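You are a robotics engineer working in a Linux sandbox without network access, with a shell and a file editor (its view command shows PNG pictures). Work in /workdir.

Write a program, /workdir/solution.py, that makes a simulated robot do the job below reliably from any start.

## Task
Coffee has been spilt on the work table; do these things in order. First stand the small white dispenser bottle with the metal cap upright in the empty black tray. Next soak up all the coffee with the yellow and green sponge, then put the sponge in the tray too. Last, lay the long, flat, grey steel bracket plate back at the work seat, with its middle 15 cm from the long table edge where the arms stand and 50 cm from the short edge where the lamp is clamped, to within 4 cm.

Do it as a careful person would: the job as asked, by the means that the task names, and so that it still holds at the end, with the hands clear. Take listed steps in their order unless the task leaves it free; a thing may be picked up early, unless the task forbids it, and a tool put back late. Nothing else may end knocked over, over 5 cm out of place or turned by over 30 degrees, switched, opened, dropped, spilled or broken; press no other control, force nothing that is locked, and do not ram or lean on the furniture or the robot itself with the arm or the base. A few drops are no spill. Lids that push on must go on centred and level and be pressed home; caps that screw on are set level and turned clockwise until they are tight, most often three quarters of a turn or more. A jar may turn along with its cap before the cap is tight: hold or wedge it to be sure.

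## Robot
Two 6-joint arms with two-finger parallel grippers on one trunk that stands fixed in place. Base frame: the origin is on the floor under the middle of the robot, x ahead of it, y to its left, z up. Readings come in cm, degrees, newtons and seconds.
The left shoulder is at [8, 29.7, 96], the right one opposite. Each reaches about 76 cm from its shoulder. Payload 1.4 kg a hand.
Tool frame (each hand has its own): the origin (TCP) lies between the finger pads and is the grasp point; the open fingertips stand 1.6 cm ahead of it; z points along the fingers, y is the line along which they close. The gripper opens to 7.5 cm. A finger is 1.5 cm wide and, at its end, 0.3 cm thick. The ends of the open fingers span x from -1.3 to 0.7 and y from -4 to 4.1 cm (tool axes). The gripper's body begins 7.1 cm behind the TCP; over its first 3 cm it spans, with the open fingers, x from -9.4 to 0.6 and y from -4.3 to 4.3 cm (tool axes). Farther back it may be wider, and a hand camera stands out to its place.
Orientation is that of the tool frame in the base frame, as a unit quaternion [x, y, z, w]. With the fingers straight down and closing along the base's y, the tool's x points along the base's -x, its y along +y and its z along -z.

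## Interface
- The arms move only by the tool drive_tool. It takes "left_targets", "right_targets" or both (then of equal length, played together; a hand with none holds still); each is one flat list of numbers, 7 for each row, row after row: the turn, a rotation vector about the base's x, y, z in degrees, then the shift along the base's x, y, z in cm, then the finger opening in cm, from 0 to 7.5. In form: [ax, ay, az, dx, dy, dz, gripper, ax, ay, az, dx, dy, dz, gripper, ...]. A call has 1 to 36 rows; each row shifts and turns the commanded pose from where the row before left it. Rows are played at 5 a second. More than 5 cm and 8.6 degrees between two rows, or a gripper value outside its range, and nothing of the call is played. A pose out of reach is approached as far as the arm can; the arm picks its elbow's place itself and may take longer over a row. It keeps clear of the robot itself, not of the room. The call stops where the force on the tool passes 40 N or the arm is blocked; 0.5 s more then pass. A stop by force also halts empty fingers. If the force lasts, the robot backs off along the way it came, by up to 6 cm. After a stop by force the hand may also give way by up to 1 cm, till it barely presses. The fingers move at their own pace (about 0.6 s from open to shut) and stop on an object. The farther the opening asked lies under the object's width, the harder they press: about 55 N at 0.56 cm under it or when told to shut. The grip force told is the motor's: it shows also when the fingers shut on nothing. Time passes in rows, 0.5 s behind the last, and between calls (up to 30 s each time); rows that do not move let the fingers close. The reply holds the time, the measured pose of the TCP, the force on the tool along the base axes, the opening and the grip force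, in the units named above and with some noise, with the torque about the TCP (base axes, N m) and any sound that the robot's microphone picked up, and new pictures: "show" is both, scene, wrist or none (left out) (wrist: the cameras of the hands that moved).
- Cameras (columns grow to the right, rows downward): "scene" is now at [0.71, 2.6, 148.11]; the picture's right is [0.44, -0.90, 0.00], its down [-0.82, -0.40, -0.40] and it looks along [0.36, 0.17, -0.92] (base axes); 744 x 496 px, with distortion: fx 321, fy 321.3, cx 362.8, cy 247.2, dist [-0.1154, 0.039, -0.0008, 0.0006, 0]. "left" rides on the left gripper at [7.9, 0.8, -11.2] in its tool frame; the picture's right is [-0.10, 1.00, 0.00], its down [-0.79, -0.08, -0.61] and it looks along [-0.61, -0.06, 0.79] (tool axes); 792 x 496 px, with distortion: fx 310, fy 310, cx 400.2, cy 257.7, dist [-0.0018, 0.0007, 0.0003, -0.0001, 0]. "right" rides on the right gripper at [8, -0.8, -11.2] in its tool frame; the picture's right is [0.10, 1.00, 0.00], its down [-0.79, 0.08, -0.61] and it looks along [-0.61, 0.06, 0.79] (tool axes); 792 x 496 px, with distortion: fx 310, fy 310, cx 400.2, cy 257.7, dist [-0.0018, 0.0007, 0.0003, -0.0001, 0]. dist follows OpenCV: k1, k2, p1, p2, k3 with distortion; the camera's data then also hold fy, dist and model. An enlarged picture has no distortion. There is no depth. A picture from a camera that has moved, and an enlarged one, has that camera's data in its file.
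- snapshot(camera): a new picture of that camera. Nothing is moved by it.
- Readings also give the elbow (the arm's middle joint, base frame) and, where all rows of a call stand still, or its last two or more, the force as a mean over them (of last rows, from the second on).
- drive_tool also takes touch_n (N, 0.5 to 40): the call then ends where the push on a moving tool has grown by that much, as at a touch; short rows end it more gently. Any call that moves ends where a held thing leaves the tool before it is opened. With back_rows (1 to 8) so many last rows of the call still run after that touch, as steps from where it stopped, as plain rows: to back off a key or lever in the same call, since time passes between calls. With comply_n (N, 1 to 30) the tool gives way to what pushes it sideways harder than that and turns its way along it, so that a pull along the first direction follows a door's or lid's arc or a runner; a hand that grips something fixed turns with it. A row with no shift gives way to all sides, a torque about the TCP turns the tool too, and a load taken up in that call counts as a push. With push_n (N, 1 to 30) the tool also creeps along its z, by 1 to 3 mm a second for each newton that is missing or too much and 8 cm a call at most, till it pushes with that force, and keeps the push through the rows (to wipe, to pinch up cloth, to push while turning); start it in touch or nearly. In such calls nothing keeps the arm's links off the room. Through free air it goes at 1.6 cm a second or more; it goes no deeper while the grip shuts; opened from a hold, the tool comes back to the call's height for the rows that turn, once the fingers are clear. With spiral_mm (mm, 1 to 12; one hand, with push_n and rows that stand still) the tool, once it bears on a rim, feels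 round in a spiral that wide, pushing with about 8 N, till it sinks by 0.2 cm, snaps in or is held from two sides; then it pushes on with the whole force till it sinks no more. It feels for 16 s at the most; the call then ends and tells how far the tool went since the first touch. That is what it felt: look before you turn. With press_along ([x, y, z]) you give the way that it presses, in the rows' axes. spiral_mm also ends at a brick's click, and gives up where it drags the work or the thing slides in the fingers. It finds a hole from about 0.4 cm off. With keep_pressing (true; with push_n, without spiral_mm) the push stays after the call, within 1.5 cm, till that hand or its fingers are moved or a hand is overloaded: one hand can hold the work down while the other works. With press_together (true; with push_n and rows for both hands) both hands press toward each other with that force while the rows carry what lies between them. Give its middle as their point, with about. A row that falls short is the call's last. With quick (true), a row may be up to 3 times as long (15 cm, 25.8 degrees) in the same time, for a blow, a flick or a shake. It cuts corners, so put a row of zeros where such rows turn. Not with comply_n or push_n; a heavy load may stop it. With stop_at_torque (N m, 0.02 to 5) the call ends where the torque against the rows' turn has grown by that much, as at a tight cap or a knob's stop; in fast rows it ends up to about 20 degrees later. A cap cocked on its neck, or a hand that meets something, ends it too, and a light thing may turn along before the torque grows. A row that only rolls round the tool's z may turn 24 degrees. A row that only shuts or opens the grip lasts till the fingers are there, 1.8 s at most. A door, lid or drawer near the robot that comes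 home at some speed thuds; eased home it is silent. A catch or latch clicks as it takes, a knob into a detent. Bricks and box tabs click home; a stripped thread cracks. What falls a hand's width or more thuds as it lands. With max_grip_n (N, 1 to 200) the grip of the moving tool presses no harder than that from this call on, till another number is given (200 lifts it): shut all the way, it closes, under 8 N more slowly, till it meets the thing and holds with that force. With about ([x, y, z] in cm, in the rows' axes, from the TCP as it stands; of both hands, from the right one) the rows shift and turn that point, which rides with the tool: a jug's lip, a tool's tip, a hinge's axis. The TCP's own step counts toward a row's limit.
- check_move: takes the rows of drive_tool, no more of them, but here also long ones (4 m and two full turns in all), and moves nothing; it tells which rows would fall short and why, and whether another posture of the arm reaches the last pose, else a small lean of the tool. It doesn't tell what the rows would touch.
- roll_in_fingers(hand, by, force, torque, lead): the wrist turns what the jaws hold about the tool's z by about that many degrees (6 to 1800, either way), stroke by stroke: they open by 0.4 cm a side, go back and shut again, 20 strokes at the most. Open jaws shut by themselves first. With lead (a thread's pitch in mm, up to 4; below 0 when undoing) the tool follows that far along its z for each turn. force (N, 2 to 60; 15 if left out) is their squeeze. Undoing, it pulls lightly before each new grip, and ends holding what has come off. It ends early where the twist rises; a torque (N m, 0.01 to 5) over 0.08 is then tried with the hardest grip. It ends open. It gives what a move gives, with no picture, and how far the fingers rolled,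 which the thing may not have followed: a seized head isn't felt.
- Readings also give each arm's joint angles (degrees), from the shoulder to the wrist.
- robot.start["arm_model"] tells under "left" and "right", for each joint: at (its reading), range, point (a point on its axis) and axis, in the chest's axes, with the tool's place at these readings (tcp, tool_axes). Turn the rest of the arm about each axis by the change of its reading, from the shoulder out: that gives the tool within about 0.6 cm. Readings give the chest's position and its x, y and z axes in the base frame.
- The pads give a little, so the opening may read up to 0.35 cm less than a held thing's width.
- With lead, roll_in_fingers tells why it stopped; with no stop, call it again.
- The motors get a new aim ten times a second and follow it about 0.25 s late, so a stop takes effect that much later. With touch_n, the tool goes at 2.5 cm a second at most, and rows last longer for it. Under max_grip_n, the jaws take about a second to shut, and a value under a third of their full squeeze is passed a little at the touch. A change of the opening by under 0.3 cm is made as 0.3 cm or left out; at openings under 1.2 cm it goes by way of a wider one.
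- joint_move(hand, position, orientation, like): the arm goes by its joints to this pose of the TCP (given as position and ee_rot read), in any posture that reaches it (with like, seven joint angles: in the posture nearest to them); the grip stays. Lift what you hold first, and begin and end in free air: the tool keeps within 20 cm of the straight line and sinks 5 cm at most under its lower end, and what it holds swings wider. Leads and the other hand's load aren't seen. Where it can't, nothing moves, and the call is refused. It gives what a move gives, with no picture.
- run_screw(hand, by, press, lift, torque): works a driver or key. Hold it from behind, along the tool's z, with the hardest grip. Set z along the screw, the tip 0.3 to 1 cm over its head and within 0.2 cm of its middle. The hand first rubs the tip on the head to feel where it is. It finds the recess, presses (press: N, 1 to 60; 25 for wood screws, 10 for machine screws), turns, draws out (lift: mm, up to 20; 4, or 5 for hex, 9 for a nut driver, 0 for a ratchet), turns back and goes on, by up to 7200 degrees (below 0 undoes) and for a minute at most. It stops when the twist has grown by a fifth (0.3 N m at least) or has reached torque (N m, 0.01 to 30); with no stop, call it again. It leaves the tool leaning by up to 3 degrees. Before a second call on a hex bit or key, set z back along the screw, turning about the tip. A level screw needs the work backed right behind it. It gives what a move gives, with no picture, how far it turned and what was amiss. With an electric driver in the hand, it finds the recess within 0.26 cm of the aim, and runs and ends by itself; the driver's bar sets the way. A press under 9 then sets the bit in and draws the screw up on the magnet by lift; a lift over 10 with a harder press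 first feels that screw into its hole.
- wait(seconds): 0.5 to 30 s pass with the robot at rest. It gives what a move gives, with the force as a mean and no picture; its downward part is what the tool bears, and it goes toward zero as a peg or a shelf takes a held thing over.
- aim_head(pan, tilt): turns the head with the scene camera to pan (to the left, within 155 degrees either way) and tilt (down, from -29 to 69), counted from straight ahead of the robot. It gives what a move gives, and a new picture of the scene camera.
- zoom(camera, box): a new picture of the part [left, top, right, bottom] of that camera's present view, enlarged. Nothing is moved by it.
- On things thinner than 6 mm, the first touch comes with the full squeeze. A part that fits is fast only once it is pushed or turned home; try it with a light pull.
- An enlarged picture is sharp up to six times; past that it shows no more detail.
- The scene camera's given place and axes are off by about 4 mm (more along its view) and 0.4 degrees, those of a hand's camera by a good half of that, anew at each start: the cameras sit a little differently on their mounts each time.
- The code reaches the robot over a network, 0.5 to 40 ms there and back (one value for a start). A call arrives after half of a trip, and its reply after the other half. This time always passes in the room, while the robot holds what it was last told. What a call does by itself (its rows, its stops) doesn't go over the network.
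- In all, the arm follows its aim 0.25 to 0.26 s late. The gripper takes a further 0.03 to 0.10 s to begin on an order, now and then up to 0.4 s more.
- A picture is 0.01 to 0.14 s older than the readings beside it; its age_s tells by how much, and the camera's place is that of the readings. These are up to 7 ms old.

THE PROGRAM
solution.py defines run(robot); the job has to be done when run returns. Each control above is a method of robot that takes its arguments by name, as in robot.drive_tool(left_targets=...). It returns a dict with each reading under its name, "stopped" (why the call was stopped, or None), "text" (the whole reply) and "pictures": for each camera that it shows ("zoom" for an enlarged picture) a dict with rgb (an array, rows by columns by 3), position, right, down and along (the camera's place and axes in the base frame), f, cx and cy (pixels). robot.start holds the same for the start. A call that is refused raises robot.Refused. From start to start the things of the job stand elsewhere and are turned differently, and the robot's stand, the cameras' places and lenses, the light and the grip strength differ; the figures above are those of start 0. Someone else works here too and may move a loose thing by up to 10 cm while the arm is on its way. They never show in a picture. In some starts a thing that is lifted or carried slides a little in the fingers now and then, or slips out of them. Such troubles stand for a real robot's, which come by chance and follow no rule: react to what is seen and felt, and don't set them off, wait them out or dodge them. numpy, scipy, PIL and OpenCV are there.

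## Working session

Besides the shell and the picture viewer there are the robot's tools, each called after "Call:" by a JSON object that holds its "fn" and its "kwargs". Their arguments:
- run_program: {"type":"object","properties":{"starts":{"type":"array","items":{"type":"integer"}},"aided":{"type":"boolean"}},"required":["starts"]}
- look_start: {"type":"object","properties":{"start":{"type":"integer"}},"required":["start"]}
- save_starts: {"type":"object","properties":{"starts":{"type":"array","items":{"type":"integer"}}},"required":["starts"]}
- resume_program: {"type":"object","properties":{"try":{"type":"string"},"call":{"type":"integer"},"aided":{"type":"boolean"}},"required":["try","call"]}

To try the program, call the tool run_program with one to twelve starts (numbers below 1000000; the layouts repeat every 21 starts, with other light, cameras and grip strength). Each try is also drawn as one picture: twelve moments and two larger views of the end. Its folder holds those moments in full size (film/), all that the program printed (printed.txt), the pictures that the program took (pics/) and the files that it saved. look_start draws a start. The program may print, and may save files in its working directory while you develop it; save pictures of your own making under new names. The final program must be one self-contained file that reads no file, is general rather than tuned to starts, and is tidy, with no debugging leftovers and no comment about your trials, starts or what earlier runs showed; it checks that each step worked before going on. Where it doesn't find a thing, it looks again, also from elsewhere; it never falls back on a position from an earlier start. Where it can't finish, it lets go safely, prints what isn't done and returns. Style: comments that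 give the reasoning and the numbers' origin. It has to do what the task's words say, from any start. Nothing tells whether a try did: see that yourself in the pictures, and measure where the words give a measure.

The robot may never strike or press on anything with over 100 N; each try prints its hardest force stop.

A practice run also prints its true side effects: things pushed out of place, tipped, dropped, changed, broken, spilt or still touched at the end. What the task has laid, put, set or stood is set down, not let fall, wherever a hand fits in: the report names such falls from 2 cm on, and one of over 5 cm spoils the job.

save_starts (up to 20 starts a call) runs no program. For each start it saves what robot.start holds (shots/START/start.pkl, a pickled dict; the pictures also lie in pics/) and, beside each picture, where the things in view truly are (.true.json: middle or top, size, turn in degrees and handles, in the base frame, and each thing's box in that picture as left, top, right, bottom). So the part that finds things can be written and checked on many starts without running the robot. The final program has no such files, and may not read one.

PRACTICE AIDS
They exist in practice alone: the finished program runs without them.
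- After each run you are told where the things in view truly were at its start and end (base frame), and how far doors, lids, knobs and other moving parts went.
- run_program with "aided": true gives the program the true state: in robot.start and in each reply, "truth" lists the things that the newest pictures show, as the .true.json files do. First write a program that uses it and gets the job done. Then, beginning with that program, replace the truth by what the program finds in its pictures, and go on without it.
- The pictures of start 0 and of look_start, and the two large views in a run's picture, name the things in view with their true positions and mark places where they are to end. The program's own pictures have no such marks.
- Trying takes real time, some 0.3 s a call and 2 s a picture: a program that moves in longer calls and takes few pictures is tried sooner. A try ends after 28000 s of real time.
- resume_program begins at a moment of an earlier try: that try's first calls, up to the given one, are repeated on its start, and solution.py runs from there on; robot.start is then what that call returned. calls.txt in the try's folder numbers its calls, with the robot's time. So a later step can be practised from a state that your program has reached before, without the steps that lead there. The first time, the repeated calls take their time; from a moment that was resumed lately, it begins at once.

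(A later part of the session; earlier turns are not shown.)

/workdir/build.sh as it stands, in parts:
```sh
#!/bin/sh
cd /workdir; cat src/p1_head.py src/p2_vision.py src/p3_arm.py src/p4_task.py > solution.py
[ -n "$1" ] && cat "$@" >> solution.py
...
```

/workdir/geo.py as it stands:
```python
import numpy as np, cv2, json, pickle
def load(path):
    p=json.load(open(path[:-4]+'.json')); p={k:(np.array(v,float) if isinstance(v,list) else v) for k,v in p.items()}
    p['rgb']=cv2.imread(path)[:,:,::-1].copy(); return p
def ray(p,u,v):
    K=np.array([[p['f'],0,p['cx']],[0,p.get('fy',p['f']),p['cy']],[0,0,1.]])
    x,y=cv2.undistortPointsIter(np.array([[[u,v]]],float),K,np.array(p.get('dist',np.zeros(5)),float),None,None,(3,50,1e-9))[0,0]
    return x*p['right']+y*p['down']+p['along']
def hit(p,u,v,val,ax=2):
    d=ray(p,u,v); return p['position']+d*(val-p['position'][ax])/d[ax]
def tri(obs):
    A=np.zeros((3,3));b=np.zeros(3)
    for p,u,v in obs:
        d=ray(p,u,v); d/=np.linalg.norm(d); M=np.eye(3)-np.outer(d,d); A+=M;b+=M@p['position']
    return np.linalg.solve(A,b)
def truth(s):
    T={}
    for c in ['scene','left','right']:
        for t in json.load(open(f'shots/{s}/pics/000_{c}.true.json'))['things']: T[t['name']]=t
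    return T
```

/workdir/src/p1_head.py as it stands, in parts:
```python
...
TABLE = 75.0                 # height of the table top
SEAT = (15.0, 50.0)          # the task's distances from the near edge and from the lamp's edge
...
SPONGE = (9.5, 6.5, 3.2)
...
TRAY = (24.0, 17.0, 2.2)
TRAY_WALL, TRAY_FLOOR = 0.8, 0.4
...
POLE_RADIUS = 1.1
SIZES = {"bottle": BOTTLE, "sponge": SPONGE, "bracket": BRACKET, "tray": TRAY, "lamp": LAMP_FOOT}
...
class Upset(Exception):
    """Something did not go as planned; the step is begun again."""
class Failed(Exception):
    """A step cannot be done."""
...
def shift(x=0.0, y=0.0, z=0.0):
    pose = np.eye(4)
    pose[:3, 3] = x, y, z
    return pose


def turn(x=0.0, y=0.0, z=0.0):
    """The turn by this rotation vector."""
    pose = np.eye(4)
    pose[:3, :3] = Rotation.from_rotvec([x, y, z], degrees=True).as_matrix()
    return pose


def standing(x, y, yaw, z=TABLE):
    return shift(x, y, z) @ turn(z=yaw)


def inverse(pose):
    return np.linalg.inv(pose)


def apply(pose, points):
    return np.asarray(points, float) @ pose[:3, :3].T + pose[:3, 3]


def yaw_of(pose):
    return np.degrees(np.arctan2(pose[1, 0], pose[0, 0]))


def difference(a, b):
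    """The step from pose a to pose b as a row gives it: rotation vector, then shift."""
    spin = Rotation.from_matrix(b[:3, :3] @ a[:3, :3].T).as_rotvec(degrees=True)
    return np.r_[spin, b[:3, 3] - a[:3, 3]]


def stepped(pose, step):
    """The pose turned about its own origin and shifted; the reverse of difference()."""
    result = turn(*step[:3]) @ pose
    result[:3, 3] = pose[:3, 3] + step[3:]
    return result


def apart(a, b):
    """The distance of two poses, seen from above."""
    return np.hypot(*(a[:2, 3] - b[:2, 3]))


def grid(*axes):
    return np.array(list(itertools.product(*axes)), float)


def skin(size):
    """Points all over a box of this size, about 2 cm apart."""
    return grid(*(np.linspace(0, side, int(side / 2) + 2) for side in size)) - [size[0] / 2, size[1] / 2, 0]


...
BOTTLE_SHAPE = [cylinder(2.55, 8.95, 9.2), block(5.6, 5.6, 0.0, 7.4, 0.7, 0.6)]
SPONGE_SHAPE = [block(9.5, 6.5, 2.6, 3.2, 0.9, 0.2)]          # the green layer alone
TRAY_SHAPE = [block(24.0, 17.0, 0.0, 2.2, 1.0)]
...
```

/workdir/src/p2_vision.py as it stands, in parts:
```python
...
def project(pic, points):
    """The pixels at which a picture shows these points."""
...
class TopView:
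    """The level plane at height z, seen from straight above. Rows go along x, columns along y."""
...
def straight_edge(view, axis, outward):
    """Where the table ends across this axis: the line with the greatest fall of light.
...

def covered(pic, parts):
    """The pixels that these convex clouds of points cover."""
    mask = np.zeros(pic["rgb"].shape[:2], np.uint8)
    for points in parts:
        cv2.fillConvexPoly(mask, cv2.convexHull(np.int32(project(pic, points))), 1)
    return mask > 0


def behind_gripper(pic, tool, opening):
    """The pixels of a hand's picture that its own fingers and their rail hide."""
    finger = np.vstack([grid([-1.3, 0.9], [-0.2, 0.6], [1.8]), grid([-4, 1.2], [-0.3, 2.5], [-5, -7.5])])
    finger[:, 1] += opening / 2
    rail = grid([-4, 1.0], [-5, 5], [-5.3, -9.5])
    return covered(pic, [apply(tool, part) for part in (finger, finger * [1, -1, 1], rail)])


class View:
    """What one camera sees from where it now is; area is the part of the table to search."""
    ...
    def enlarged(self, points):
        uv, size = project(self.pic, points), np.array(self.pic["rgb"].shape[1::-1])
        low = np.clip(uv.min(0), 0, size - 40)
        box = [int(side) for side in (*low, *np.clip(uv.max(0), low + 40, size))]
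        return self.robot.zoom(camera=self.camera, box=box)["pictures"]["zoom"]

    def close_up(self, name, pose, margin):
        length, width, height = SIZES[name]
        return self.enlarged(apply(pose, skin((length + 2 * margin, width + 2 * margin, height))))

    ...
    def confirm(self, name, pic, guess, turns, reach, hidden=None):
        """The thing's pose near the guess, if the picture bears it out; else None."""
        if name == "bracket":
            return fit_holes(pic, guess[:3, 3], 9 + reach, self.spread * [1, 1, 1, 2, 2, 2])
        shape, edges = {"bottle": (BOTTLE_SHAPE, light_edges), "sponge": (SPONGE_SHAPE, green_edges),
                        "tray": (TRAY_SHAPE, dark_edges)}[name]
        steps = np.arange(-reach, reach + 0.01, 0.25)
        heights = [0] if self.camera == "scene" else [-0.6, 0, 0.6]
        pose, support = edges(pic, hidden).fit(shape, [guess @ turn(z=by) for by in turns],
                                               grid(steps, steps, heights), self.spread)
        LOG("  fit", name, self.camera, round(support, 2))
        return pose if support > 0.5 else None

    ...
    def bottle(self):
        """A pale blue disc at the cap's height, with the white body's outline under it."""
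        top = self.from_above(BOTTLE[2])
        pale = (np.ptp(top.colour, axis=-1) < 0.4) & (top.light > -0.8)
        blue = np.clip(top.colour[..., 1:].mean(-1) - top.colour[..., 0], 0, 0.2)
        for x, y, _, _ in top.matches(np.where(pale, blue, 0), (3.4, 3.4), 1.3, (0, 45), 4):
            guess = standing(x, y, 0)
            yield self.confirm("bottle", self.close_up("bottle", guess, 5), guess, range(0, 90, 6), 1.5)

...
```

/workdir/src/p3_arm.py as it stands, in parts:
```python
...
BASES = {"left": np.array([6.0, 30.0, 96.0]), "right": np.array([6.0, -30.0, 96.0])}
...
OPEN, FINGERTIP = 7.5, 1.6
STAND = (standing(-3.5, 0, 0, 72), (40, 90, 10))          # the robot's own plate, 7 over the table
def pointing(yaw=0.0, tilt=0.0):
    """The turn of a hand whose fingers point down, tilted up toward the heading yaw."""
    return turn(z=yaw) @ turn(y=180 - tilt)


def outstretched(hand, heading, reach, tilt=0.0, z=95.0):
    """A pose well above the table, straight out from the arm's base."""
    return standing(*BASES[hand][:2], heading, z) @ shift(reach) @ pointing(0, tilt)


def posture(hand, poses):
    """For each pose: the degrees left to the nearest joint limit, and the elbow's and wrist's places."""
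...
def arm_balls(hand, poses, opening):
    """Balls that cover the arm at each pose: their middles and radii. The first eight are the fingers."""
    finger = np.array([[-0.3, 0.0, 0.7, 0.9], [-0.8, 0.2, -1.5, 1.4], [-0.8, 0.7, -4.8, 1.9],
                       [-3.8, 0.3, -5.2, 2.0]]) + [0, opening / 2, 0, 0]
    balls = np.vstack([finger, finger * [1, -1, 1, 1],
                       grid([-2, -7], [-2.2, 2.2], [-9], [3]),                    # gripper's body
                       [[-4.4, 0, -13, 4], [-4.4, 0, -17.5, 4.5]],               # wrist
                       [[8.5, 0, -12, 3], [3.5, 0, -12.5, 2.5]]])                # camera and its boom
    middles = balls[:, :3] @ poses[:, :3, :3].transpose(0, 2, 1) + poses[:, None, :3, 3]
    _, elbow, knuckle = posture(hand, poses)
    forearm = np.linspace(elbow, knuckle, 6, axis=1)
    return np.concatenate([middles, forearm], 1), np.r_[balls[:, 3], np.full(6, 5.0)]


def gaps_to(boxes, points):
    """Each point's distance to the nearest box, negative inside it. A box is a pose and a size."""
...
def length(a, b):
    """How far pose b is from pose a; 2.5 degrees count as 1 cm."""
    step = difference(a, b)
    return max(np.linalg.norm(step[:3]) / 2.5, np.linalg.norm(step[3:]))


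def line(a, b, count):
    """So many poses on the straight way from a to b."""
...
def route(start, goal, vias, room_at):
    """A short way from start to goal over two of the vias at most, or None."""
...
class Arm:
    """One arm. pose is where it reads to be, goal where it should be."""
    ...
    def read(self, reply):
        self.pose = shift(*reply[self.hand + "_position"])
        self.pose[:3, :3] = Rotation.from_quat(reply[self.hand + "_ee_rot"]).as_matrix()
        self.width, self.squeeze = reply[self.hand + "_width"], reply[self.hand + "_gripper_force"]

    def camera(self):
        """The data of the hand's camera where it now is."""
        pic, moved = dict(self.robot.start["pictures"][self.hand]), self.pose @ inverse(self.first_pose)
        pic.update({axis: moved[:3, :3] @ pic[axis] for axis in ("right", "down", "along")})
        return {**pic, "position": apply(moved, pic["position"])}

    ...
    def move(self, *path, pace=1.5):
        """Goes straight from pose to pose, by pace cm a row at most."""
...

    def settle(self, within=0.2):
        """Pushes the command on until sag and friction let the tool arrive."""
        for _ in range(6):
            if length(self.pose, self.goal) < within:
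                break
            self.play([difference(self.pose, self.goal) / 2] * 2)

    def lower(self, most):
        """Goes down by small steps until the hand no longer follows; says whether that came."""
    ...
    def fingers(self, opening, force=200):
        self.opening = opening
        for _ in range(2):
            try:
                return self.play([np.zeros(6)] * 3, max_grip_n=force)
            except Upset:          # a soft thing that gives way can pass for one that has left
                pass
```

```bash
cd /workdir; python3 - <<'E'
s=open('src/p2_vision.py').read()
s=s.replace('''        shape, edges = {"bottle": (BOTTLE_SHAPE, light_edges), "sponge": (SPONGE_SHAPE, green_edges),
                        "tray": (TRAY_SHAPE, dark_edges)}[name]''','''        shape, edges, least = {"bottle": (BOTTLE_SHAPE, light_edges, 0.6), "sponge": (SPONGE_SHAPE, green_edges, 0.6),
                               "tray": (TRAY_SHAPE, dark_edges, 0.45)}[name]''').replace("return pose if support > 0.5 else None","return pose if support > least else None")
s=s.replace("blue = np.clip(top.colour[..., 1:].mean(-1) - top.colour[..., 0], 0, 0.2)","blue = np.clip(top.colour[..., 1:].min(-1) - top.colour[..., 0], 0, 0.2)")
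s=s.replace('''def covered(pic, parts):
    """The pixels that these convex clouds of points cover."""
    mask = np.zeros(pic["rgb"].shape[:2], np.uint8)
    for points in parts:
        cv2.fillConvexPoly(mask, cv2.convexHull(np.int32(project(pic, points))), 1)
    return mask > 0
''','''def covered(pic, parts):
    """The pixels that these convex clouds of points cover."""
    mask = np.zeros(pic["rgb"].shape[:2], np.uint8)
    for points in parts:
        cv2.fillConvexPoly(mask, cv2.convexHull(np.int32(project(pic, points))), 1)
    return mask > 0


def behind_balls(pic, middles, radii):
    """The pixels that these balls hide."""
    around = np.radians(np.arange(0, 360, 30))
    ring = np.outer(np.cos(around), pic["right"]) + np.outer(np.sin(around), pic["down"])
    return covered(pic, [middle + radius * ring for middle, radius in zip(middles, radii)])
''')
open('src/p2_vision.py','w').write(s)

s=open('src/p3_arm.py').read()
s=s.replace('''    _, elbow, knuckle = posture(hand, poses)
    forearm = np.linspace(elbow, knuckle, 6, axis=1)
    return np.concatenate([middles, forearm], 1), np.r_[balls[:, 3], np.full(6, 5.0)]''','''    _, elbow, knuckle = posture(hand, poses)
    links = [np.linspace(BASES[hand], elbow, 4, False, axis=1), np.linspace(elbow, knuckle, 6, axis=1)]
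    return np.concatenate([middles, *links], 1), np.r_[balls[:, 3], np.full(10, 5.0)]''')
s=s.replace('''    def settle(self, within=0.2):''','''    def glide(self, *path):
        """Like move(), but holds the height: on the way the soft joints would let it sink by 1.5 cm."""
        for end in path:
            for pose in line(self.goal, end, int(length(self.goal, end) / 3.5) + 2)[1:]:
                self.goal = shift(z=0.7 * (self.pose[2, 3] - self.goal[2, 3])) @ self.goal
                self.move(pose, pace=1.2)

    def settle(self, within=0.2):''')
open('src/p3_arm.py','w').write(s)
E
cat > src/p4_task.py <<'E'


# ------------------------------------------------------------------------------------- the job

LIFT = 4.2          # things are carried this high: 2 cm over the tray's rim, with little way to fall
HOVER = 9.0         # a grip begins and ends this far back along the fingers
PRESS = 0.9         # the sponge is sent this far into the table; the soft arm makes about 5 N of it
TRIES = 8           # for each step
PARKED = {"right": outstretched("right", -50, 21), "left": outstretched("left", 47, 42, 10)}

# For each thing: the opening before the grip, the opening asked in the grip, and its force.
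# The sponge is held by a fixed squeeze of 2.5 cm (about 9 N); shut on, it would pop out.
HOLD = {"bottle": (OPEN, 0.0, 35), "sponge": (OPEN, 4.0, 200), "bracket": (6.2, 0.0, 50)}


def grips(name):
    """The tool's poses in the thing's frame that grip it, each with a cost; upright is best."""
    for tilt in range(0, 51, 5 if name == "bottle" else 10):
        tip = apply(pointing(0, tilt), [0.7, 0, FINGERTIP])          # the fingers' lowest corner
        if name == "bottle":          # by the body's flat sides, above its centre of mass
            for yaw, skew in itertools.product((0, 90, 180, 270), (0, -10, 10)):
                yield shift(z=5) @ pointing(yaw + skew, tilt), abs(tilt - 15) / 40 + abs(skew) / 12
        else:          # across the width; the tips just over the table, or on it for the thin plate
            place = shift(z=0.7 - tip[2]) if name == "sponge" else shift(-tip[0], 0, -tip[2])
            for yaw in (0, 180):
                yield turn(z=yaw) @ place @ pointing(0, tilt), tilt / 30


def level(pose):
    """The pose of a thing that stands on the table, without the tilt and height that it seems to have."""
    return standing(*pose[:2, 3], yaw_of(pose))


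class Job:
    def __init__(self, robot):
        self.robot = robot
        self.arms = {hand: Arm(robot, hand) for hand in BASES}
        self.head = self.scene = None          # the head's angles, and the scene camera's data there
        self.near = self.right = self.seat = self.area = None
        self.things = {}          # the last seen pose of each thing
        self.spill = None         # the points of the table that the coffee covered
        # The arm that holds something, what it holds, and the tool's pose in that thing's frame.
        self.arm = self.held = self.grip = None
        self.skew = None          # how a level thing seemed tilted and raised to that arm's readings

    # ---------------------------------------------------------------------------- room and ways

    def obstacles(self, but=None):
        boxes = [(pose, SIZES[name]) for name, pose in self.things.items() if name not in (but, "tray")]
        if "lamp" in self.things:
            boxes.append((self.things["lamp"], (2 * POLE_RADIUS, 2 * POLE_RADIUS, 60)))
        if "tray" in self.things:
            for side in (-0.5, 0.5):
                boxes += [(self.things["tray"] @ shift(x=side * (TRAY[0] - TRAY_WALL)), (TRAY_WALL, *TRAY[1:])),
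                          (self.things["tray"] @ shift(y=side * (TRAY[1] - TRAY_WALL)), (TRAY[0], TRAY_WALL, TRAY[2]))]
        return boxes

    def room(self, arm, poses, name=None, grip=None):
        """The arm's room at these poses, with the thing in this grip. Empty, it keeps over the small tools."""
        if name:
            return room(arm.hand, poses, SIZES[name][1], self.obstacles(name), apply(inverse(grip), skin(SIZES[name])))
        return room(arm.hand, poses, OPEN, [*self.obstacles(), (standing(60, 40, 0), (100, 200, 3.0))])

    def ease(self, arm, name, poses):
        """How well the open hand can come to these grips and leave them; minus infinity if it cannot."""
        ways = [poses, shift(z=LIFT) @ poses, poses @ shift(z=-HOVER / 2), poses @ shift(z=-HOVER)]
        slack = np.min([posture(arm.hand, way)[0] for way in ways], axis=0)
        has = np.zeros(len(poses))
        if (slack > 2).any():
            has[slack > 2] = np.min([room(arm.hand, way[slack > 2], HOLD[name][0], self.obstacles(name))
                                     for way in ways], axis=0)
        return np.where(has > 0.4, np.minimum(has, 3.5) + np.minimum(slack, 30) / 30, -np.inf)

    def way(self, arm, start, goal, name=None, grip=None):
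        """The poses of a free way, or None. A load rises only where there is no other way."""
        if name:
            choices = [[shift(x, y, z) @ stepped(pose, [0, 0, yaw, 0, 0, 0]) for pose in line(start, goal, 4)
                        for x, y, yaw in grid([-8, -4, 0, 5], [-6, 0, 6], [-40, 0, 40])] for z in (0, 4)]
        else:
            choices = [[shift(*by) @ pose for pose in line(start, goal, 5)
                        for by in grid([-14, -7, 0, 7], [-7, 0, 7], [0, 7])]
                       + [outstretched(arm.hand, heading, 21) for heading in range(-60, 61, 15)]]
        ways = (route(start, goal, vias, lambda poses: self.room(arm, poses, name, grip)) for vias in choices)
        return next(filter(None, ways), None)

    def travel(self, arm, goal):
        laden = arm is self.arm
        way = self.way(arm, arm.goal, goal, *((self.held, self.grip) if laden else ()))
        if way is None:
            raise Upset("the %s hand has no free way" % arm.hand)
        if laden:
            arm.glide(*way)
        else:
            arm.move(*way, pace=3.0)

    def park(self):
        """Takes the hands out of the scene camera's way, to the two sides."""
        for hand, pose in PARKED.items():
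            if length(self.arms[hand].goal, pose) > 0.1:
                self.travel(self.arms[hand], pose)

    # ---------------------------------------------------------------------------------- looking

    def turn_head(self, pan=8, tilt=58):
        """The scene camera's view; by default all of the work area lies in it."""
        if self.head != (pan, tilt):
            self.head, self.scene = (pan, tilt), self.robot.aim_head(pan=pan, tilt=tilt)["pictures"]["scene"]
        return View(self.robot, "scene", self.scene, self.area)

    def table_edge(self, heads, area, axis):
        for head in heads:
            ends, fall = straight_edge(TopView(self.turn_head(*head).pic, area, 0.25), axis, -1)
            LOG("edge", axis, ends.round(1).tolist(), round(fall, 2))
            if fall > 0.2:
                return ends[:, axis].mean()
        raise Failed("an edge of the table is not to be seen")

    def measure_table(self):
        """Finds the two edges and with them the work seat."""
        right, left = self.arms["right"], self.arms["left"]
        # The lamp's place is not known yet. Drawn in along itself first, the arm swings inside it.
        x, y, _ = right.pose[:3, 3] - BASES["right"]
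        right.move(outstretched("right", np.degrees(np.arctan2(y, x)), 21), pace=3)
        # The stand may hide the near edge. It shows to the stand's left once the upper arm leans forward.
        left.move(shift(z=95 - left.goal[2, 3]) @ left.goal, outstretched("left", 0, 52, 25), pace=3)
        self.near = self.table_edge([(70, 60), (50, 62), (85, 55)], (5, 32, 54, 92), 0)
        self.park()
        self.right = self.table_edge([(8, 58), (-15, 58), (-30, 50)], (26, 90, -50, -12), 1)
        self.seat = standing(self.near + SEAT[0], self.right + SEAT[1], 0)
        self.area = (self.near - 2, 78, self.right, 52)          # as far as the arms reach
        LOG("seat", self.seat[:2, 3].round(1))

    def viewpoints(self):
        """The scene camera in three directions, then each hand's camera from over the table."""
        for head in ((8, 58), (-12, 52), (25, 52)):
            yield self.turn_head(*head)
        for hand, heading in (("left", -15), ("right", 35)):
            arm = self.arms[hand]
            self.travel(arm, outstretched(hand, heading, 42, 45, 112))
            yield View(self.robot, hand, arm.camera(), self.area)
            self.park()

    def survey(self, *names):
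        """Finds these things anew."""
        self.park()
        missing = list(names)
        for view in self.viewpoints():
            for name in missing[:]:
                found = next((found for found in getattr(view, name)() if found is not None), None)
                if found is None:
                    continue
                missing.remove(name)
                if name == "puddle":
                    self.spill = found
                else:
                    self.things[name] = level(found)
                    LOG("found", name, found[:3, 3].round(1), round(yaw_of(found)))
            if not missing:
                return self.park()
        raise Failed("not to be found: " + ", ".join(missing))

    def sight(self, arm, name, guess, reach, turns=(-4, 0, 4)):
        """The thing's pose as the hand's camera sees it, in the frame of the readings, or None."""
        view = View(self.robot, arm.hand, arm.camera(), None)
        pic = view.close_up(name, guess, reach + 0.5)
        pose = view.confirm(name, pic, guess, turns, reach, behind_gripper(pic, arm.pose, arm.width))
        LOG("  sight", pose is not None and difference(guess, pose).round(1))
        return pose if pose is not None and length(pose, guess) < reach + 2 else None

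    def tray_stayed(self):
        """Looks past the laden arm whether the tray is still where it was; notes where it is."""
        view, before = self.turn_head(), self.things["tray"]
        pic = view.close_up("tray", before, 11)
        middles, radii = arm_balls(self.arm.hand, self.arm.pose[None], self.arm.width)
        hidden = behind_balls(pic, middles[0], radii + 1)
        for turns, reach in (((0,), 1), (range(-30, 31, 3), 11)):
            pose = view.confirm("tray", pic, before, turns, reach, hidden)
            if pose is not None:
                LOG("  tray", difference(before, pose).round(1))
                if length(pose, before) < 1:
                    return True
                self.things["tray"] = level(pose)
                return False
        raise Upset("the tray is no longer to be seen")

    # --------------------------------------------------------------------------------- planning

    def places(self, name, poses, merits):
        """Of these places, those where the thing fits, with its room there added to their merit."""
        points = np.array([apply(pose, skin(SIZES[name])) for pose in poses])
        gaps = gaps_to([STAND, *self.obstacles(name)], points).min(1)
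        return [(pose, merit + min(gap, 3)) for pose, merit, gap in zip(poses, merits, gaps) if gap > 0.7]

    def destinations(self, name):
        """The places where the thing is to go. Far less wanted: stops on the way, to change the grip."""
        if name == "bracket":
            aim, spots = self.seat, grid([-1.2, 0, 1.2], [-1.2, 0, 1.2], range(0, 360, 10))
            merits = -np.hypot(spots[:, 0], spots[:, 1])
        else:
            aim = self.things["tray"] @ shift(z=TRAY_FLOOR)
            along = [-6.5, -5.5, 5.5, 6.5] if name == "bottle" else np.arange(-7, 7.1, 1)
            spots = grid(along, [-2, 0, 2], range(0, 360, 15))
            merits = np.zeros(len(spots))
            if name == "bottle":          # it leaves the end toward the left arm to the sponge
                ends = apply(aim, spots * [1, 0, 0])
                merits = 0.5 * abs(spots[:, 0]) + 0.1 * np.linalg.norm(ends - BASES["left"], axis=1)
        return self.places(name, [aim @ standing(*spot, 0) for spot in spots], merits) + self.stops(name, aim)

    def stops(self, name, aim):
        """Free places on the bare strip along the near edge; the nearer to the aim, the better."""
        poses = [standing(self.near + x, self.right + y, yaw)
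                 for x, y, yaw in grid([12, 18, 24], range(20, 67, 6), range(0, 360, 30))]
        if name == "bottle":          # it is moved while the coffee is still there
            poses = [pose for pose in poses if np.linalg.norm(self.spill - pose[:3, 3], axis=1).min() > 7]
        return self.places(name, poses, [-20 - apart(pose, aim) / 10 for pose in poses])

    def ranked(self, arm, name, start, grip, places):
        """The places that the arm reaches from start with this grip, each with its merit, the best first."""
        poses = np.array([pose for pose, _ in places])
        merits = [merit for _, merit in places] + self.ease(arm, name, poses @ grip)
        # A long swing of the thing about the upright is the harder to find a way for.
        merits -= Rotation.from_matrix((poses @ grip)[:, :3, :3] @ start[:3, :3].T).magnitude() / 2
        return [(merits[k], poses[k]) for k in np.argsort(-merits)[:4] if merits[k] > -np.inf]

    def best_grip(self, name, places):
        """The arm and grip that take the thing and bring it to one of the places with most room."""
        thing, takes = self.things[name], []
        options, costs = map(np.array, zip(*grips(name)))
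        for arm in self.arms.values():
            merits = 1.5 * self.ease(arm, name, thing @ options) - costs
            takes += [(merits[k], arm, options[k]) for k in np.argsort(-merits)[:20] if merits[k] > -np.inf]
        plans = [(merit + more, arm, grip, place) for merit, arm, grip in takes
                 for more, place in self.ranked(arm, name, thing @ grip, grip, places)[:1]]
        for _, arm, grip, place in sorted(plans, key=lambda plan: -plan[0])[:12]:
            if (self.way(arm, arm.goal, thing @ grip @ shift(z=-HOVER))
                    and self.way(arm, shift(z=LIFT) @ thing @ grip, shift(z=LIFT) @ place @ grip, name, grip)):
                return arm, grip
        raise Failed("no hand has room to take the " + name)

    # ---------------------------------------------------------------------------------- handling

    def take(self, name, arm, grip):
        """Grips the thing and lifts it. The hand's camera checks its place at each step of the way in."""
        wide, narrow, force = HOLD[name]
        pose = self.things[name]
        arm.opening = wide
        LOG("take", name, arm.hand, round(np.degrees(np.arccos(-grip[2, 2]))))
        self.travel(arm, pose @ grip @ shift(z=-HOVER))
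        for back in (6.0, 3.0, 1.0 if name == "bracket" else 0.0, None):
            pose = self.sight(arm, name, pose, 2.5 if back == 6.0 else 1.0)
            if pose is None:
                raise Upset("the %s is no longer where it was" % name)
            if back is not None:
                arm.move(pose @ grip @ shift(z=-back), pace=1.0)
                arm.settle()
        if name == "bracket":          # both fingertips have to bear on the table
            arm.move(pose @ grip, pace=0.5)
            arm.lower(1.6)
            arm.move(shift(z=-0.4) @ arm.goal)
        LOG("  at", difference(arm.pose, pose @ grip).round(2))
        arm.fingers(narrow, force)
        self.arm, self.held, self.skew = arm, name, inverse(level(pose)) @ pose
        self.grip = inverse(level(pose)) @ arm.pose
        self.check_hold()
        arm.move(shift(z=LIFT) @ arm.pose, pace=0.7)
        arm.settle(0.5)
        self.check_hold()

    def holds(self):
        """Whether the fingers have the thing as they should."""
        if self.held == "sponge":
            return self.arm.squeeze > 3
        return abs(self.arm.width - SIZES[self.held][1]) < 0.7

    def check_hold(self):
        LOG("  hold", self.arm.width, self.arm.squeeze)
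        if not self.holds():
            raise Upset("the %s is not in the fingers" % self.held)

    def note_slide(self):
        """Sees how a rigid thing now sits in the fingers, since it may have slid."""
        if self.held != "sponge":
            arm = self.arm
            pose = self.sight(arm, self.held, arm.pose @ inverse(self.grip) @ self.skew, 2.5, (0,))
            if pose is not None:
                self.grip = self.skew @ inverse(pose) @ arm.pose

    def carry(self, places):
        """Carries what is held to the best of these places, and holds it over that."""
        arm, name = self.arm, self.held
        self.note_slide()
        for _, place in self.ranked(arm, name, arm.goal, self.grip, places):
            if self.way(arm, arm.goal, shift(z=LIFT) @ place @ self.grip, name, self.grip):
                LOG("carry", name, place[:3, 3].round(1), round(yaw_of(place)))
                self.travel(arm, shift(z=LIFT) @ place @ self.grip)
                self.check_hold()
                return place
        raise Upset("there is no way to a place for the " + name)

    def set_down(self, place):
        arm = self.arm
        self.note_slide()
        arm.move(shift(z=2) @ place @ self.grip, pace=0.7)
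        arm.settle(0.3)
        self.things[self.held] = place
        arm.move(place @ self.grip, pace=0.7)
        self.let_go()

    def put(self):
        """Takes what is held to where it belongs."""
        for _ in range(3):
            place = self.carry(self.destinations(self.held))
            if self.held == "bracket" or self.tray_stayed():
                return self.set_down(place)
        raise Upset("the tray does not stay in its place")

    def let_go(self):
        """Lowers the hand until what it may hold is borne, opens it and backs away."""
        arm, name = self.arm, self.held
        if arm.squeeze > 3 and arm.width > 1:
            touched = arm.lower(LIFT + 3)
            LOG("  lowered", touched, round(arm.pose[2, 3] - self.grip[2, 3], 2))
        arm.fingers(HOLD[name][0])
        self.arm = self.held = self.grip = None
        arm.move(arm.pose @ shift(z=-HOVER), pace=1.0)

    def recover(self):
        """After an upset: sets down what is still held at a free place, and takes the hands clear."""
        if self.held:
            self.arm.fingers(*HOLD[self.held][1:])          # lets the fingers come to rest
            if self.holds():
                self.set_down(self.carry(self.stops(self.held, self.arm.pose)))
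            else:
                self.let_go()
        for arm in self.arms.values():
            for _ in range(3):
                if self.room(arm, [arm.pose])[0] < 1:
                    arm.move(arm.pose @ shift(z=-3), pace=1.0)

    # ----------------------------------------------------------------------------------- wiping

    def lanes(self, spots):
        """The tool's way that sweeps the sponge over these spots, broadside on and lane by lane."""
        plans = []
        for yaw in range(0, 360, 15):
            frame = standing(*spots.mean(0)[:2], yaw)
            across, along, _ = apply(inverse(frame), spots).T
            half = max(np.ptp(across) / 2 - SPONGE[0] / 2 + 2.2, 0)          # 2.2 cm past the rim
            middles = across.min() + np.ptp(across) / 2 + np.linspace(-half, half, int(np.ceil(half / 2.8)) + 1)
            way, rooms, swept = [], [], np.zeros(len(spots), bool)
            for number, middle in enumerate(middles):
                ends = along[abs(across - middle) < SPONGE[0] / 2]
                for stop in np.linspace(ends.min() - 1, ends.max() + 1, 9)[::(-1) ** number] if len(ends) else ():
                    # Where the tray or the bracket is near, the lane swerves round it.
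                    swerves = middle + np.array(sorted(np.arange(-3, 3.1, 0.5), key=abs))
                    poses = [frame @ shift(side, stop) @ self.grip for side in swerves]
                    has = self.room(self.arm, poses, "sponge", self.grip)
                    if has.max() > 1:
                        first = (has > 1).argmax()
                        way.append(poses[first])
                        rooms.append(has[first])
                        swept |= ((abs(across - swerves[first]) < SPONGE[0] / 2 - 1)
                                  & (abs(along - stop) < SPONGE[1] / 2 - 1))
            links = [pose for a, b in zip(way, way[1:]) for pose in line(a, b, 5)]
            if links and self.room(self.arm, links, "sponge", self.grip).min() > 0.3:
                ease = min(posture(self.arm.hand, np.array(way))[0].min(), 60) / 30
                plans.append((100 * swept.mean() + np.minimum(rooms, 3).mean() + ease - len(middles), way, swept.mean(), yaw, len(middles), min(rooms)))
        if not plans:
            raise Upset("there is no room to wipe")
        LOG("lanes", np.round(max(plans, key=lambda plan: plan[0])[2:], 2))
        return max(plans, key=lambda plan: plan[0])[1]

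    def sweep(self, spots):
        """Wipes over the spots, there and back, and lifts the sponge again."""
        arm, way = self.arm, self.lanes(spots)
        self.travel(arm, shift(z=LIFT) @ way[0])
        arm.move(shift(z=1.5) @ way[0], pace=0.7)
        arm.settle(0.3)
        arm.move(shift(z=-PRESS) @ way[0], pace=0.7)
        for leg in (way, way[::-1]):
            arm.move(*(shift(z=-PRESS) @ pose for pose in leg), pace=0.8)
            LOG("  swept", difference(leg[-1], arm.pose).round(1))
            self.check_hold()
        arm.move(shift(z=LIFT) @ way[0], pace=0.7)
        arm.settle(0.5)

    def stains(self):
        """How brown the table now is where the coffee was, with the sponge held aside."""
        aside = standing(self.seat[0, 3] + 2, self.spill[:, 1].max() + 12, 0, TABLE + LIFT)
        poses = [aside @ shift(x) @ turn(z=yaw) @ self.grip for x, yaw in grid([0, 5, 10], range(0, 360, 15))]
        rooms = (np.minimum(self.room(self.arm, poses, "sponge", self.grip), 3)
                 - [length(self.arm.goal, pose) / 30 for pose in poses])
        self.travel(self.arm, poses[rooms.argmax()])
        low, high = self.spill.min(0) - 3, self.spill.max(0) + 3
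        area = (low[0], high[0], low[1], high[1])
        top = TopView(self.turn_head().enlarged(grid(area[:2], area[2:], [TABLE])), area, 0.25)
        return top.xy, top.colour[..., 0] - top.colour[..., 2]

    # ------------------------------------------------------------------------------------ steps

    def in_place(self, name):
        if name == "bracket":
            return apart(self.things[name], self.seat) < 2.5
        corners = apply(inverse(self.things["tray"]) @ self.things[name], skin(SIZES[name]))
        return (abs(corners[:, :2]) < np.divide(TRAY[:2], 2)).all()

    def bring(self, name):
        """One go at bringing a thing to its place; says whether it already is there."""
        if self.held != name:
            self.survey("tray", "bottle", "sponge", "bracket")
            if self.in_place(name):
                return True
            self.take(name, *self.best_grip(name, self.destinations(name)))
        self.put()
        return False

    def wipe(self):
        """One go at soaking up the coffee; says whether it is gone."""
        self.survey("tray", "bottle", "sponge", "bracket")
        middle = self.spill.mean(0)
        places = [(standing(*middle[:2], yaw), 0.0) for yaw in range(0, 360, 15)]
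        self.take("sponge", *self.best_grip("sponge", places))
        before = None
        for _ in range(2):
            self.sweep(self.spill)
            xy, brown = self.stains()
            LOG("brown", np.percentile(brown, [50, 90, 99, 100]).round(2), before is not None and np.percentile(before - brown, [1, 50, 99, 100]).round(2))
            before = brown
        return True

    def repeat(self, step, *arguments):
        """Does a step until it finds itself done."""
        for _ in range(TRIES):
            try:
                if step(*arguments):
                    return
            except Upset as upset:
                print("Beginning the step again:", upset)
                LOG("UPSET", upset)
                self.recover()
        raise Failed("too many tries")


def run(robot):
    job = Job(robot)
    job.measure_table()
    job.survey("lamp", "puddle")
    job.repeat(job.bring, "bottle")
    job.repeat(job.wipe)
    job.repeat(job.bring, "sponge")
    job.repeat(job.bring, "bracket")
E
cat > t_plan.py <<'E'
import sys,time,pickle
exec(''.join(open(f'src/{f}.py').read() for f in ('p1_head','p2_vision','p3_arm','p4_task')))
from geo import truth
LOG=lambda *a:None
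def setup(s):
    class R: start=pickle.load(open(f'shots/{s}/start.pkl','rb'))
    J=Job(R); T=truth(s); gl=T['stained table front']['top']; J.near,J.right=gl[0]-11,gl[1]-47; J.seat=standing(J.near+15,J.right+50,0)
    J.things['lamp']=standing(J.near+31,J.right+3,0)
    P=grid(np.arange(-5.2,5.3,.5),np.arange(-7.5,7.6,.5),[0]); J.spill=P[(P[:,0]/5.25)**2+(P[:,1]/7.5)**2<1]+J.seat[:3,3]+[-2,-2,0]
    for n,k,d in (('bottle','alcohol dispenser',0),('tray','black parts tray',0),('bracket','steel bracket',90)):
        if k in T: J.things[n]=standing(*T[k]['centre'][:2],T[k]['yaw']+d)
    if 'sponge' in T:
        c=np.array(T['sponge']['corners']); e=max((c[0]-c[3],c[0]-c[1]),key=np.linalg.norm); J.things['sponge']=standing(*T['sponge']['centre'][:2],np.degrees(np.arctan2(e[1],e[0])))
    for a in J.arms.values():
        def mv(*p,pace=0,a=a): a.goal=a.pose=p[-1]; J.n.append(len(p))
        a.move=a.glide=mv
    J.n=[]; J.arms['right'].goal=outstretched('right',-50,21); J.park(); J.note_slide=J.check_hold=lambda:None
    return J
def tl(g): return round(np.degrees(np.arccos(-g[2,2])))
def has(J,arm,name,H): return room(arm.hand,[H,shift(z=LIFT)@H,H@shift(z=-4.5),H@shift(z=-9)],HOLD[name][0],J.obstacles(name)).min()
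def sim(J,name):
    out=''
    for hop in range(3):
        t0=time.time(); J.n=[]
        D=J.destinations(name); arm,g=J.best_grip(name,D); h1=has(J,arm,name,J.things[name]@g)
        arm.opening=HOLD[name][0]; J.travel(arm,J.things[name]@g@shift(z=-HOVER)); arm.goal=shift(z=LIFT)@J.things[name]@g; J.arm,J.held,J.grip=arm,name,g; arm.width=SIZES[name][1]
        p=J.carry(D); J.things[name]=p; J.arm=J.held=None; arm.goal=p@g@shift(z=-HOVER); J.park()
        gp=gaps_to(J.obstacles(name),apply(p,skin(SIZES[name]))).min()
        out+=f'{name[:3]} {arm.hand[0]}{tl(g)} {h1:.1f}/{has(J,arm,name,p@g):.1f}/{gp:.1f} {"".join(map(str,J.n))} {time.time()-t0:.0f}s | '
        if J.in_place(name): break
    return out
if __name__=='__main__':
  for s in range(21):
    J=setup(s); o=''
    for n in ('bottle','sponge','bracket'):
        try: o+=sim(J,n)
        except (Upset,Failed) as e: o+=f'{n} FAIL {e!r} | '; J.arm=J.held=None
    print(s,o,flush=True)
E
python3 t_plan.py
```

```text
0 bot l45 3.1/3.5/1.9 111 3s | spo l20 7.8/2.9/2.5 111 1s | bra l20 7.1/5.1/4.2 131 2s | 
1 bot l35 5.9/3.9/2.9 111 2s | spo l20 5.7/1.4/2.9 111 1s | bra l10 4.0/3.7/3.9 111 0s | 
2 bot r20 1.9/3.9/2.9 311 1s | spo l40 1.1/0.6/1.8 131 2s | bra r20 3.7/4.0/7.9 131 1s | 
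3 bot r25 1.3/3.9/2.9 133 3s | spo l10 8.6/1.3/3.0 111 1s | bra l10 3.8/4.0/5.8 111 0s | 
4 bot r35 4.0/3.9/2.9 111 1s | spo l20 6.5/1.4/2.9 111 1s | bra l10 5.3/2.0/3.3 111 0s | 
5 bot r35 2.6/3.9/2.9 311 3s | spo l30 5.6/3.0/1.9 131 2s | bra r0 4.3/4.1/6.5 131 1s | 
6 bot r25 3.5/2.4/2.9 111 2s | spo l40 3.1/1.4/2.9 111 1s | bra r0 6.8/6.0/9.8 111 0s | 
7 bot r20 2.3/2.4/2.9 333 1s | spo l30 5.6/3.0/2.0 111 1s | bra l10 4.1/6.0/9.4 111 0s | 
8 bot r30 7.2/2.5/2.9 111 1s | spo l10 7.0/1.3/2.9 111 1s | bra l20 6.5/3.6/3.7 111 0s | 
9 bot l40 4.9/4.0/2.9 111 3s | spo l20 7.8/2.9/1.4 111 1s | bra l0 5.8/3.8/5.8 111 0s | 
10 bot r35 1.5/3.9/2.9 311 2s | spo l10 4.9/1.4/2.9 111 1s | bra l20 7.1/5.6/3.6 131 2s | 
11 bot r45 4.0/4.0/2.3 311 2s | spo l40 2.5/2.8/0.7 111 0s | bra r30 4.9/4.9/3.0 131 1s | 
12 bot r35 1.4/2.5/2.9 311 2s | spo l30 5.6/1.4/2.9 111 1s | bra l0 3.8/7.6/6.9 111 0s | 
13 bot l30 3.7/3.9/2.9 111 2s | spo l20 3.0/1.4/2.9 111 1s | bra l0 4.9/2.9/3.6 111 0s | 
14 bot r50 3.2/2.8/2.3 311 2s | spo l30 5.6/1.1/2.9 111 1s | bra r10 3.5/3.6/12.5 111 0s | 
15 bot l35 4.8/3.9/2.9 111 3s | spo l30 5.6/3.0/1.9 111 1s | bra l20 4.3/2.4/2.5 111 0s | 
16 bot r35 4.1/3.9/2.9 113 2s | spo l20 4.3/1.4/2.9 111 1s | bra r0 4.4/3.5/9.5 111 0s | 
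17 bot r40 4.6/4.0/2.9 111 2s | spo l30 5.6/1.0/1.8 133 3s | bra l10 4.5/3.4/5.9 111 0s | 
18 bot l25 4.3/3.9/2.9 111 4s | spo l30 5.6/3.0/2.0 131 3s | bra l0 4.3/2.2/2.9 111 0s | 
19 bot r35 1.2/3.6/1.7 111 0s | spo l30 5.6/0.9/1.8 111 1s | bra l20 6.4/7.1/6.1 111 0s | 
20 bot r50 3.2/3.6/2.3 111 1s | spo l0 8.3/5.4/4.3 111 0s | spo l10 6.6/6.6/4.3 111 0s | spo l10 6.6/6.6/4.3 111 0s | bra r30 4.9/4.2/3.0 111 0s | 
```

```bash
cd /workdir; cat > d.py <<'E'
from t_plan import *
J=setup(20); print({k:(v[:2,3].round(1).tolist(),round(yaw_of(v))) for k,v in J.things.items()})
print(sim(J,'bottle'),J.things['bottle'][:2,3]); print(sim(J,'sponge'),J.things['sponge'][:2,3],yaw_of(J.things['sponge']))
D=[d for d in J.destinations('sponge') if d[1]>-10]; print(len(D))
P=np.array([p for p,_ in D])
for g,c in grips('sponge'):
    print(tl(g),[(h,J.ease(a,'sponge',J.things['sponge'][None]@g).round(1).tolist(),J.ease(a,'sponge',P@g).max().round(1),posture(h,P@g)[0].max().round()) for h,a in J.arms.items()])
E
python3 d.py | sed 's/np.float64//g'
```

```text
{'lamp': ([55.0, -27.0], 0), 'bottle': ([66.3, -8.3], -18), 'tray': ([61.1, 13.9], 1), 'bracket': ([35.3, -12.6], -142), 'sponge': ([39.7, 33.5], -65)}
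bot r50 3.2/3.6/2.3 111 1s |  [55.60083768 13.80401176]
spo l0 8.3/5.4/4.3 111 0s | spo l10 6.6/6.6/4.3 111 0s | spo l10 6.6/6.6/4.3 111 0s |  [48. 32.] -59.999999999999986
106
0 [('left', [4.3], (-inf), (-11.0)), ('right', [-inf], (-inf), (-11.0))]
0 [('left', [2.3], (-inf), (-11.0)), ('right', [-inf], (-inf), (-11.0))]
10 [('left', [4.5], (-inf), (-11.0)), ('right', [-inf], (-inf), (-11.0))]
10 [('left', [-inf], (-inf), (-11.0)), ('right', [-inf], (-inf), (-11.0))]
20 [('left', [4.5], (-inf), (-11.0)), ('right', [-inf], (-inf), (-11.0))]
20 [('left', [-inf], (-inf), (-11.0)), ('right', [-inf], (-inf), (-11.0))]
30 [('left', [4.5], (-inf), (10.0)), ('right', [-inf], (-inf), (-11.0))]
30 [('left', [-inf], (-inf), (10.0)), ('right', [-inf], (-inf), (-11.0))]
40 [('left', [4.1], (-inf), (39.0)), ('right', [-inf], (-inf), (-11.0))]
40 [('left', [-inf], (-inf), (39.0)), ('right', [-inf], (-inf), (-11.0))]
50 [('left', [1.5], (-inf), (55.0)), ('right', [-inf], (-inf), (-11.0))]
50 [('left', [-inf], (-inf), (55.0)), ('right', [-inf], (-inf), (-11.0))]
```

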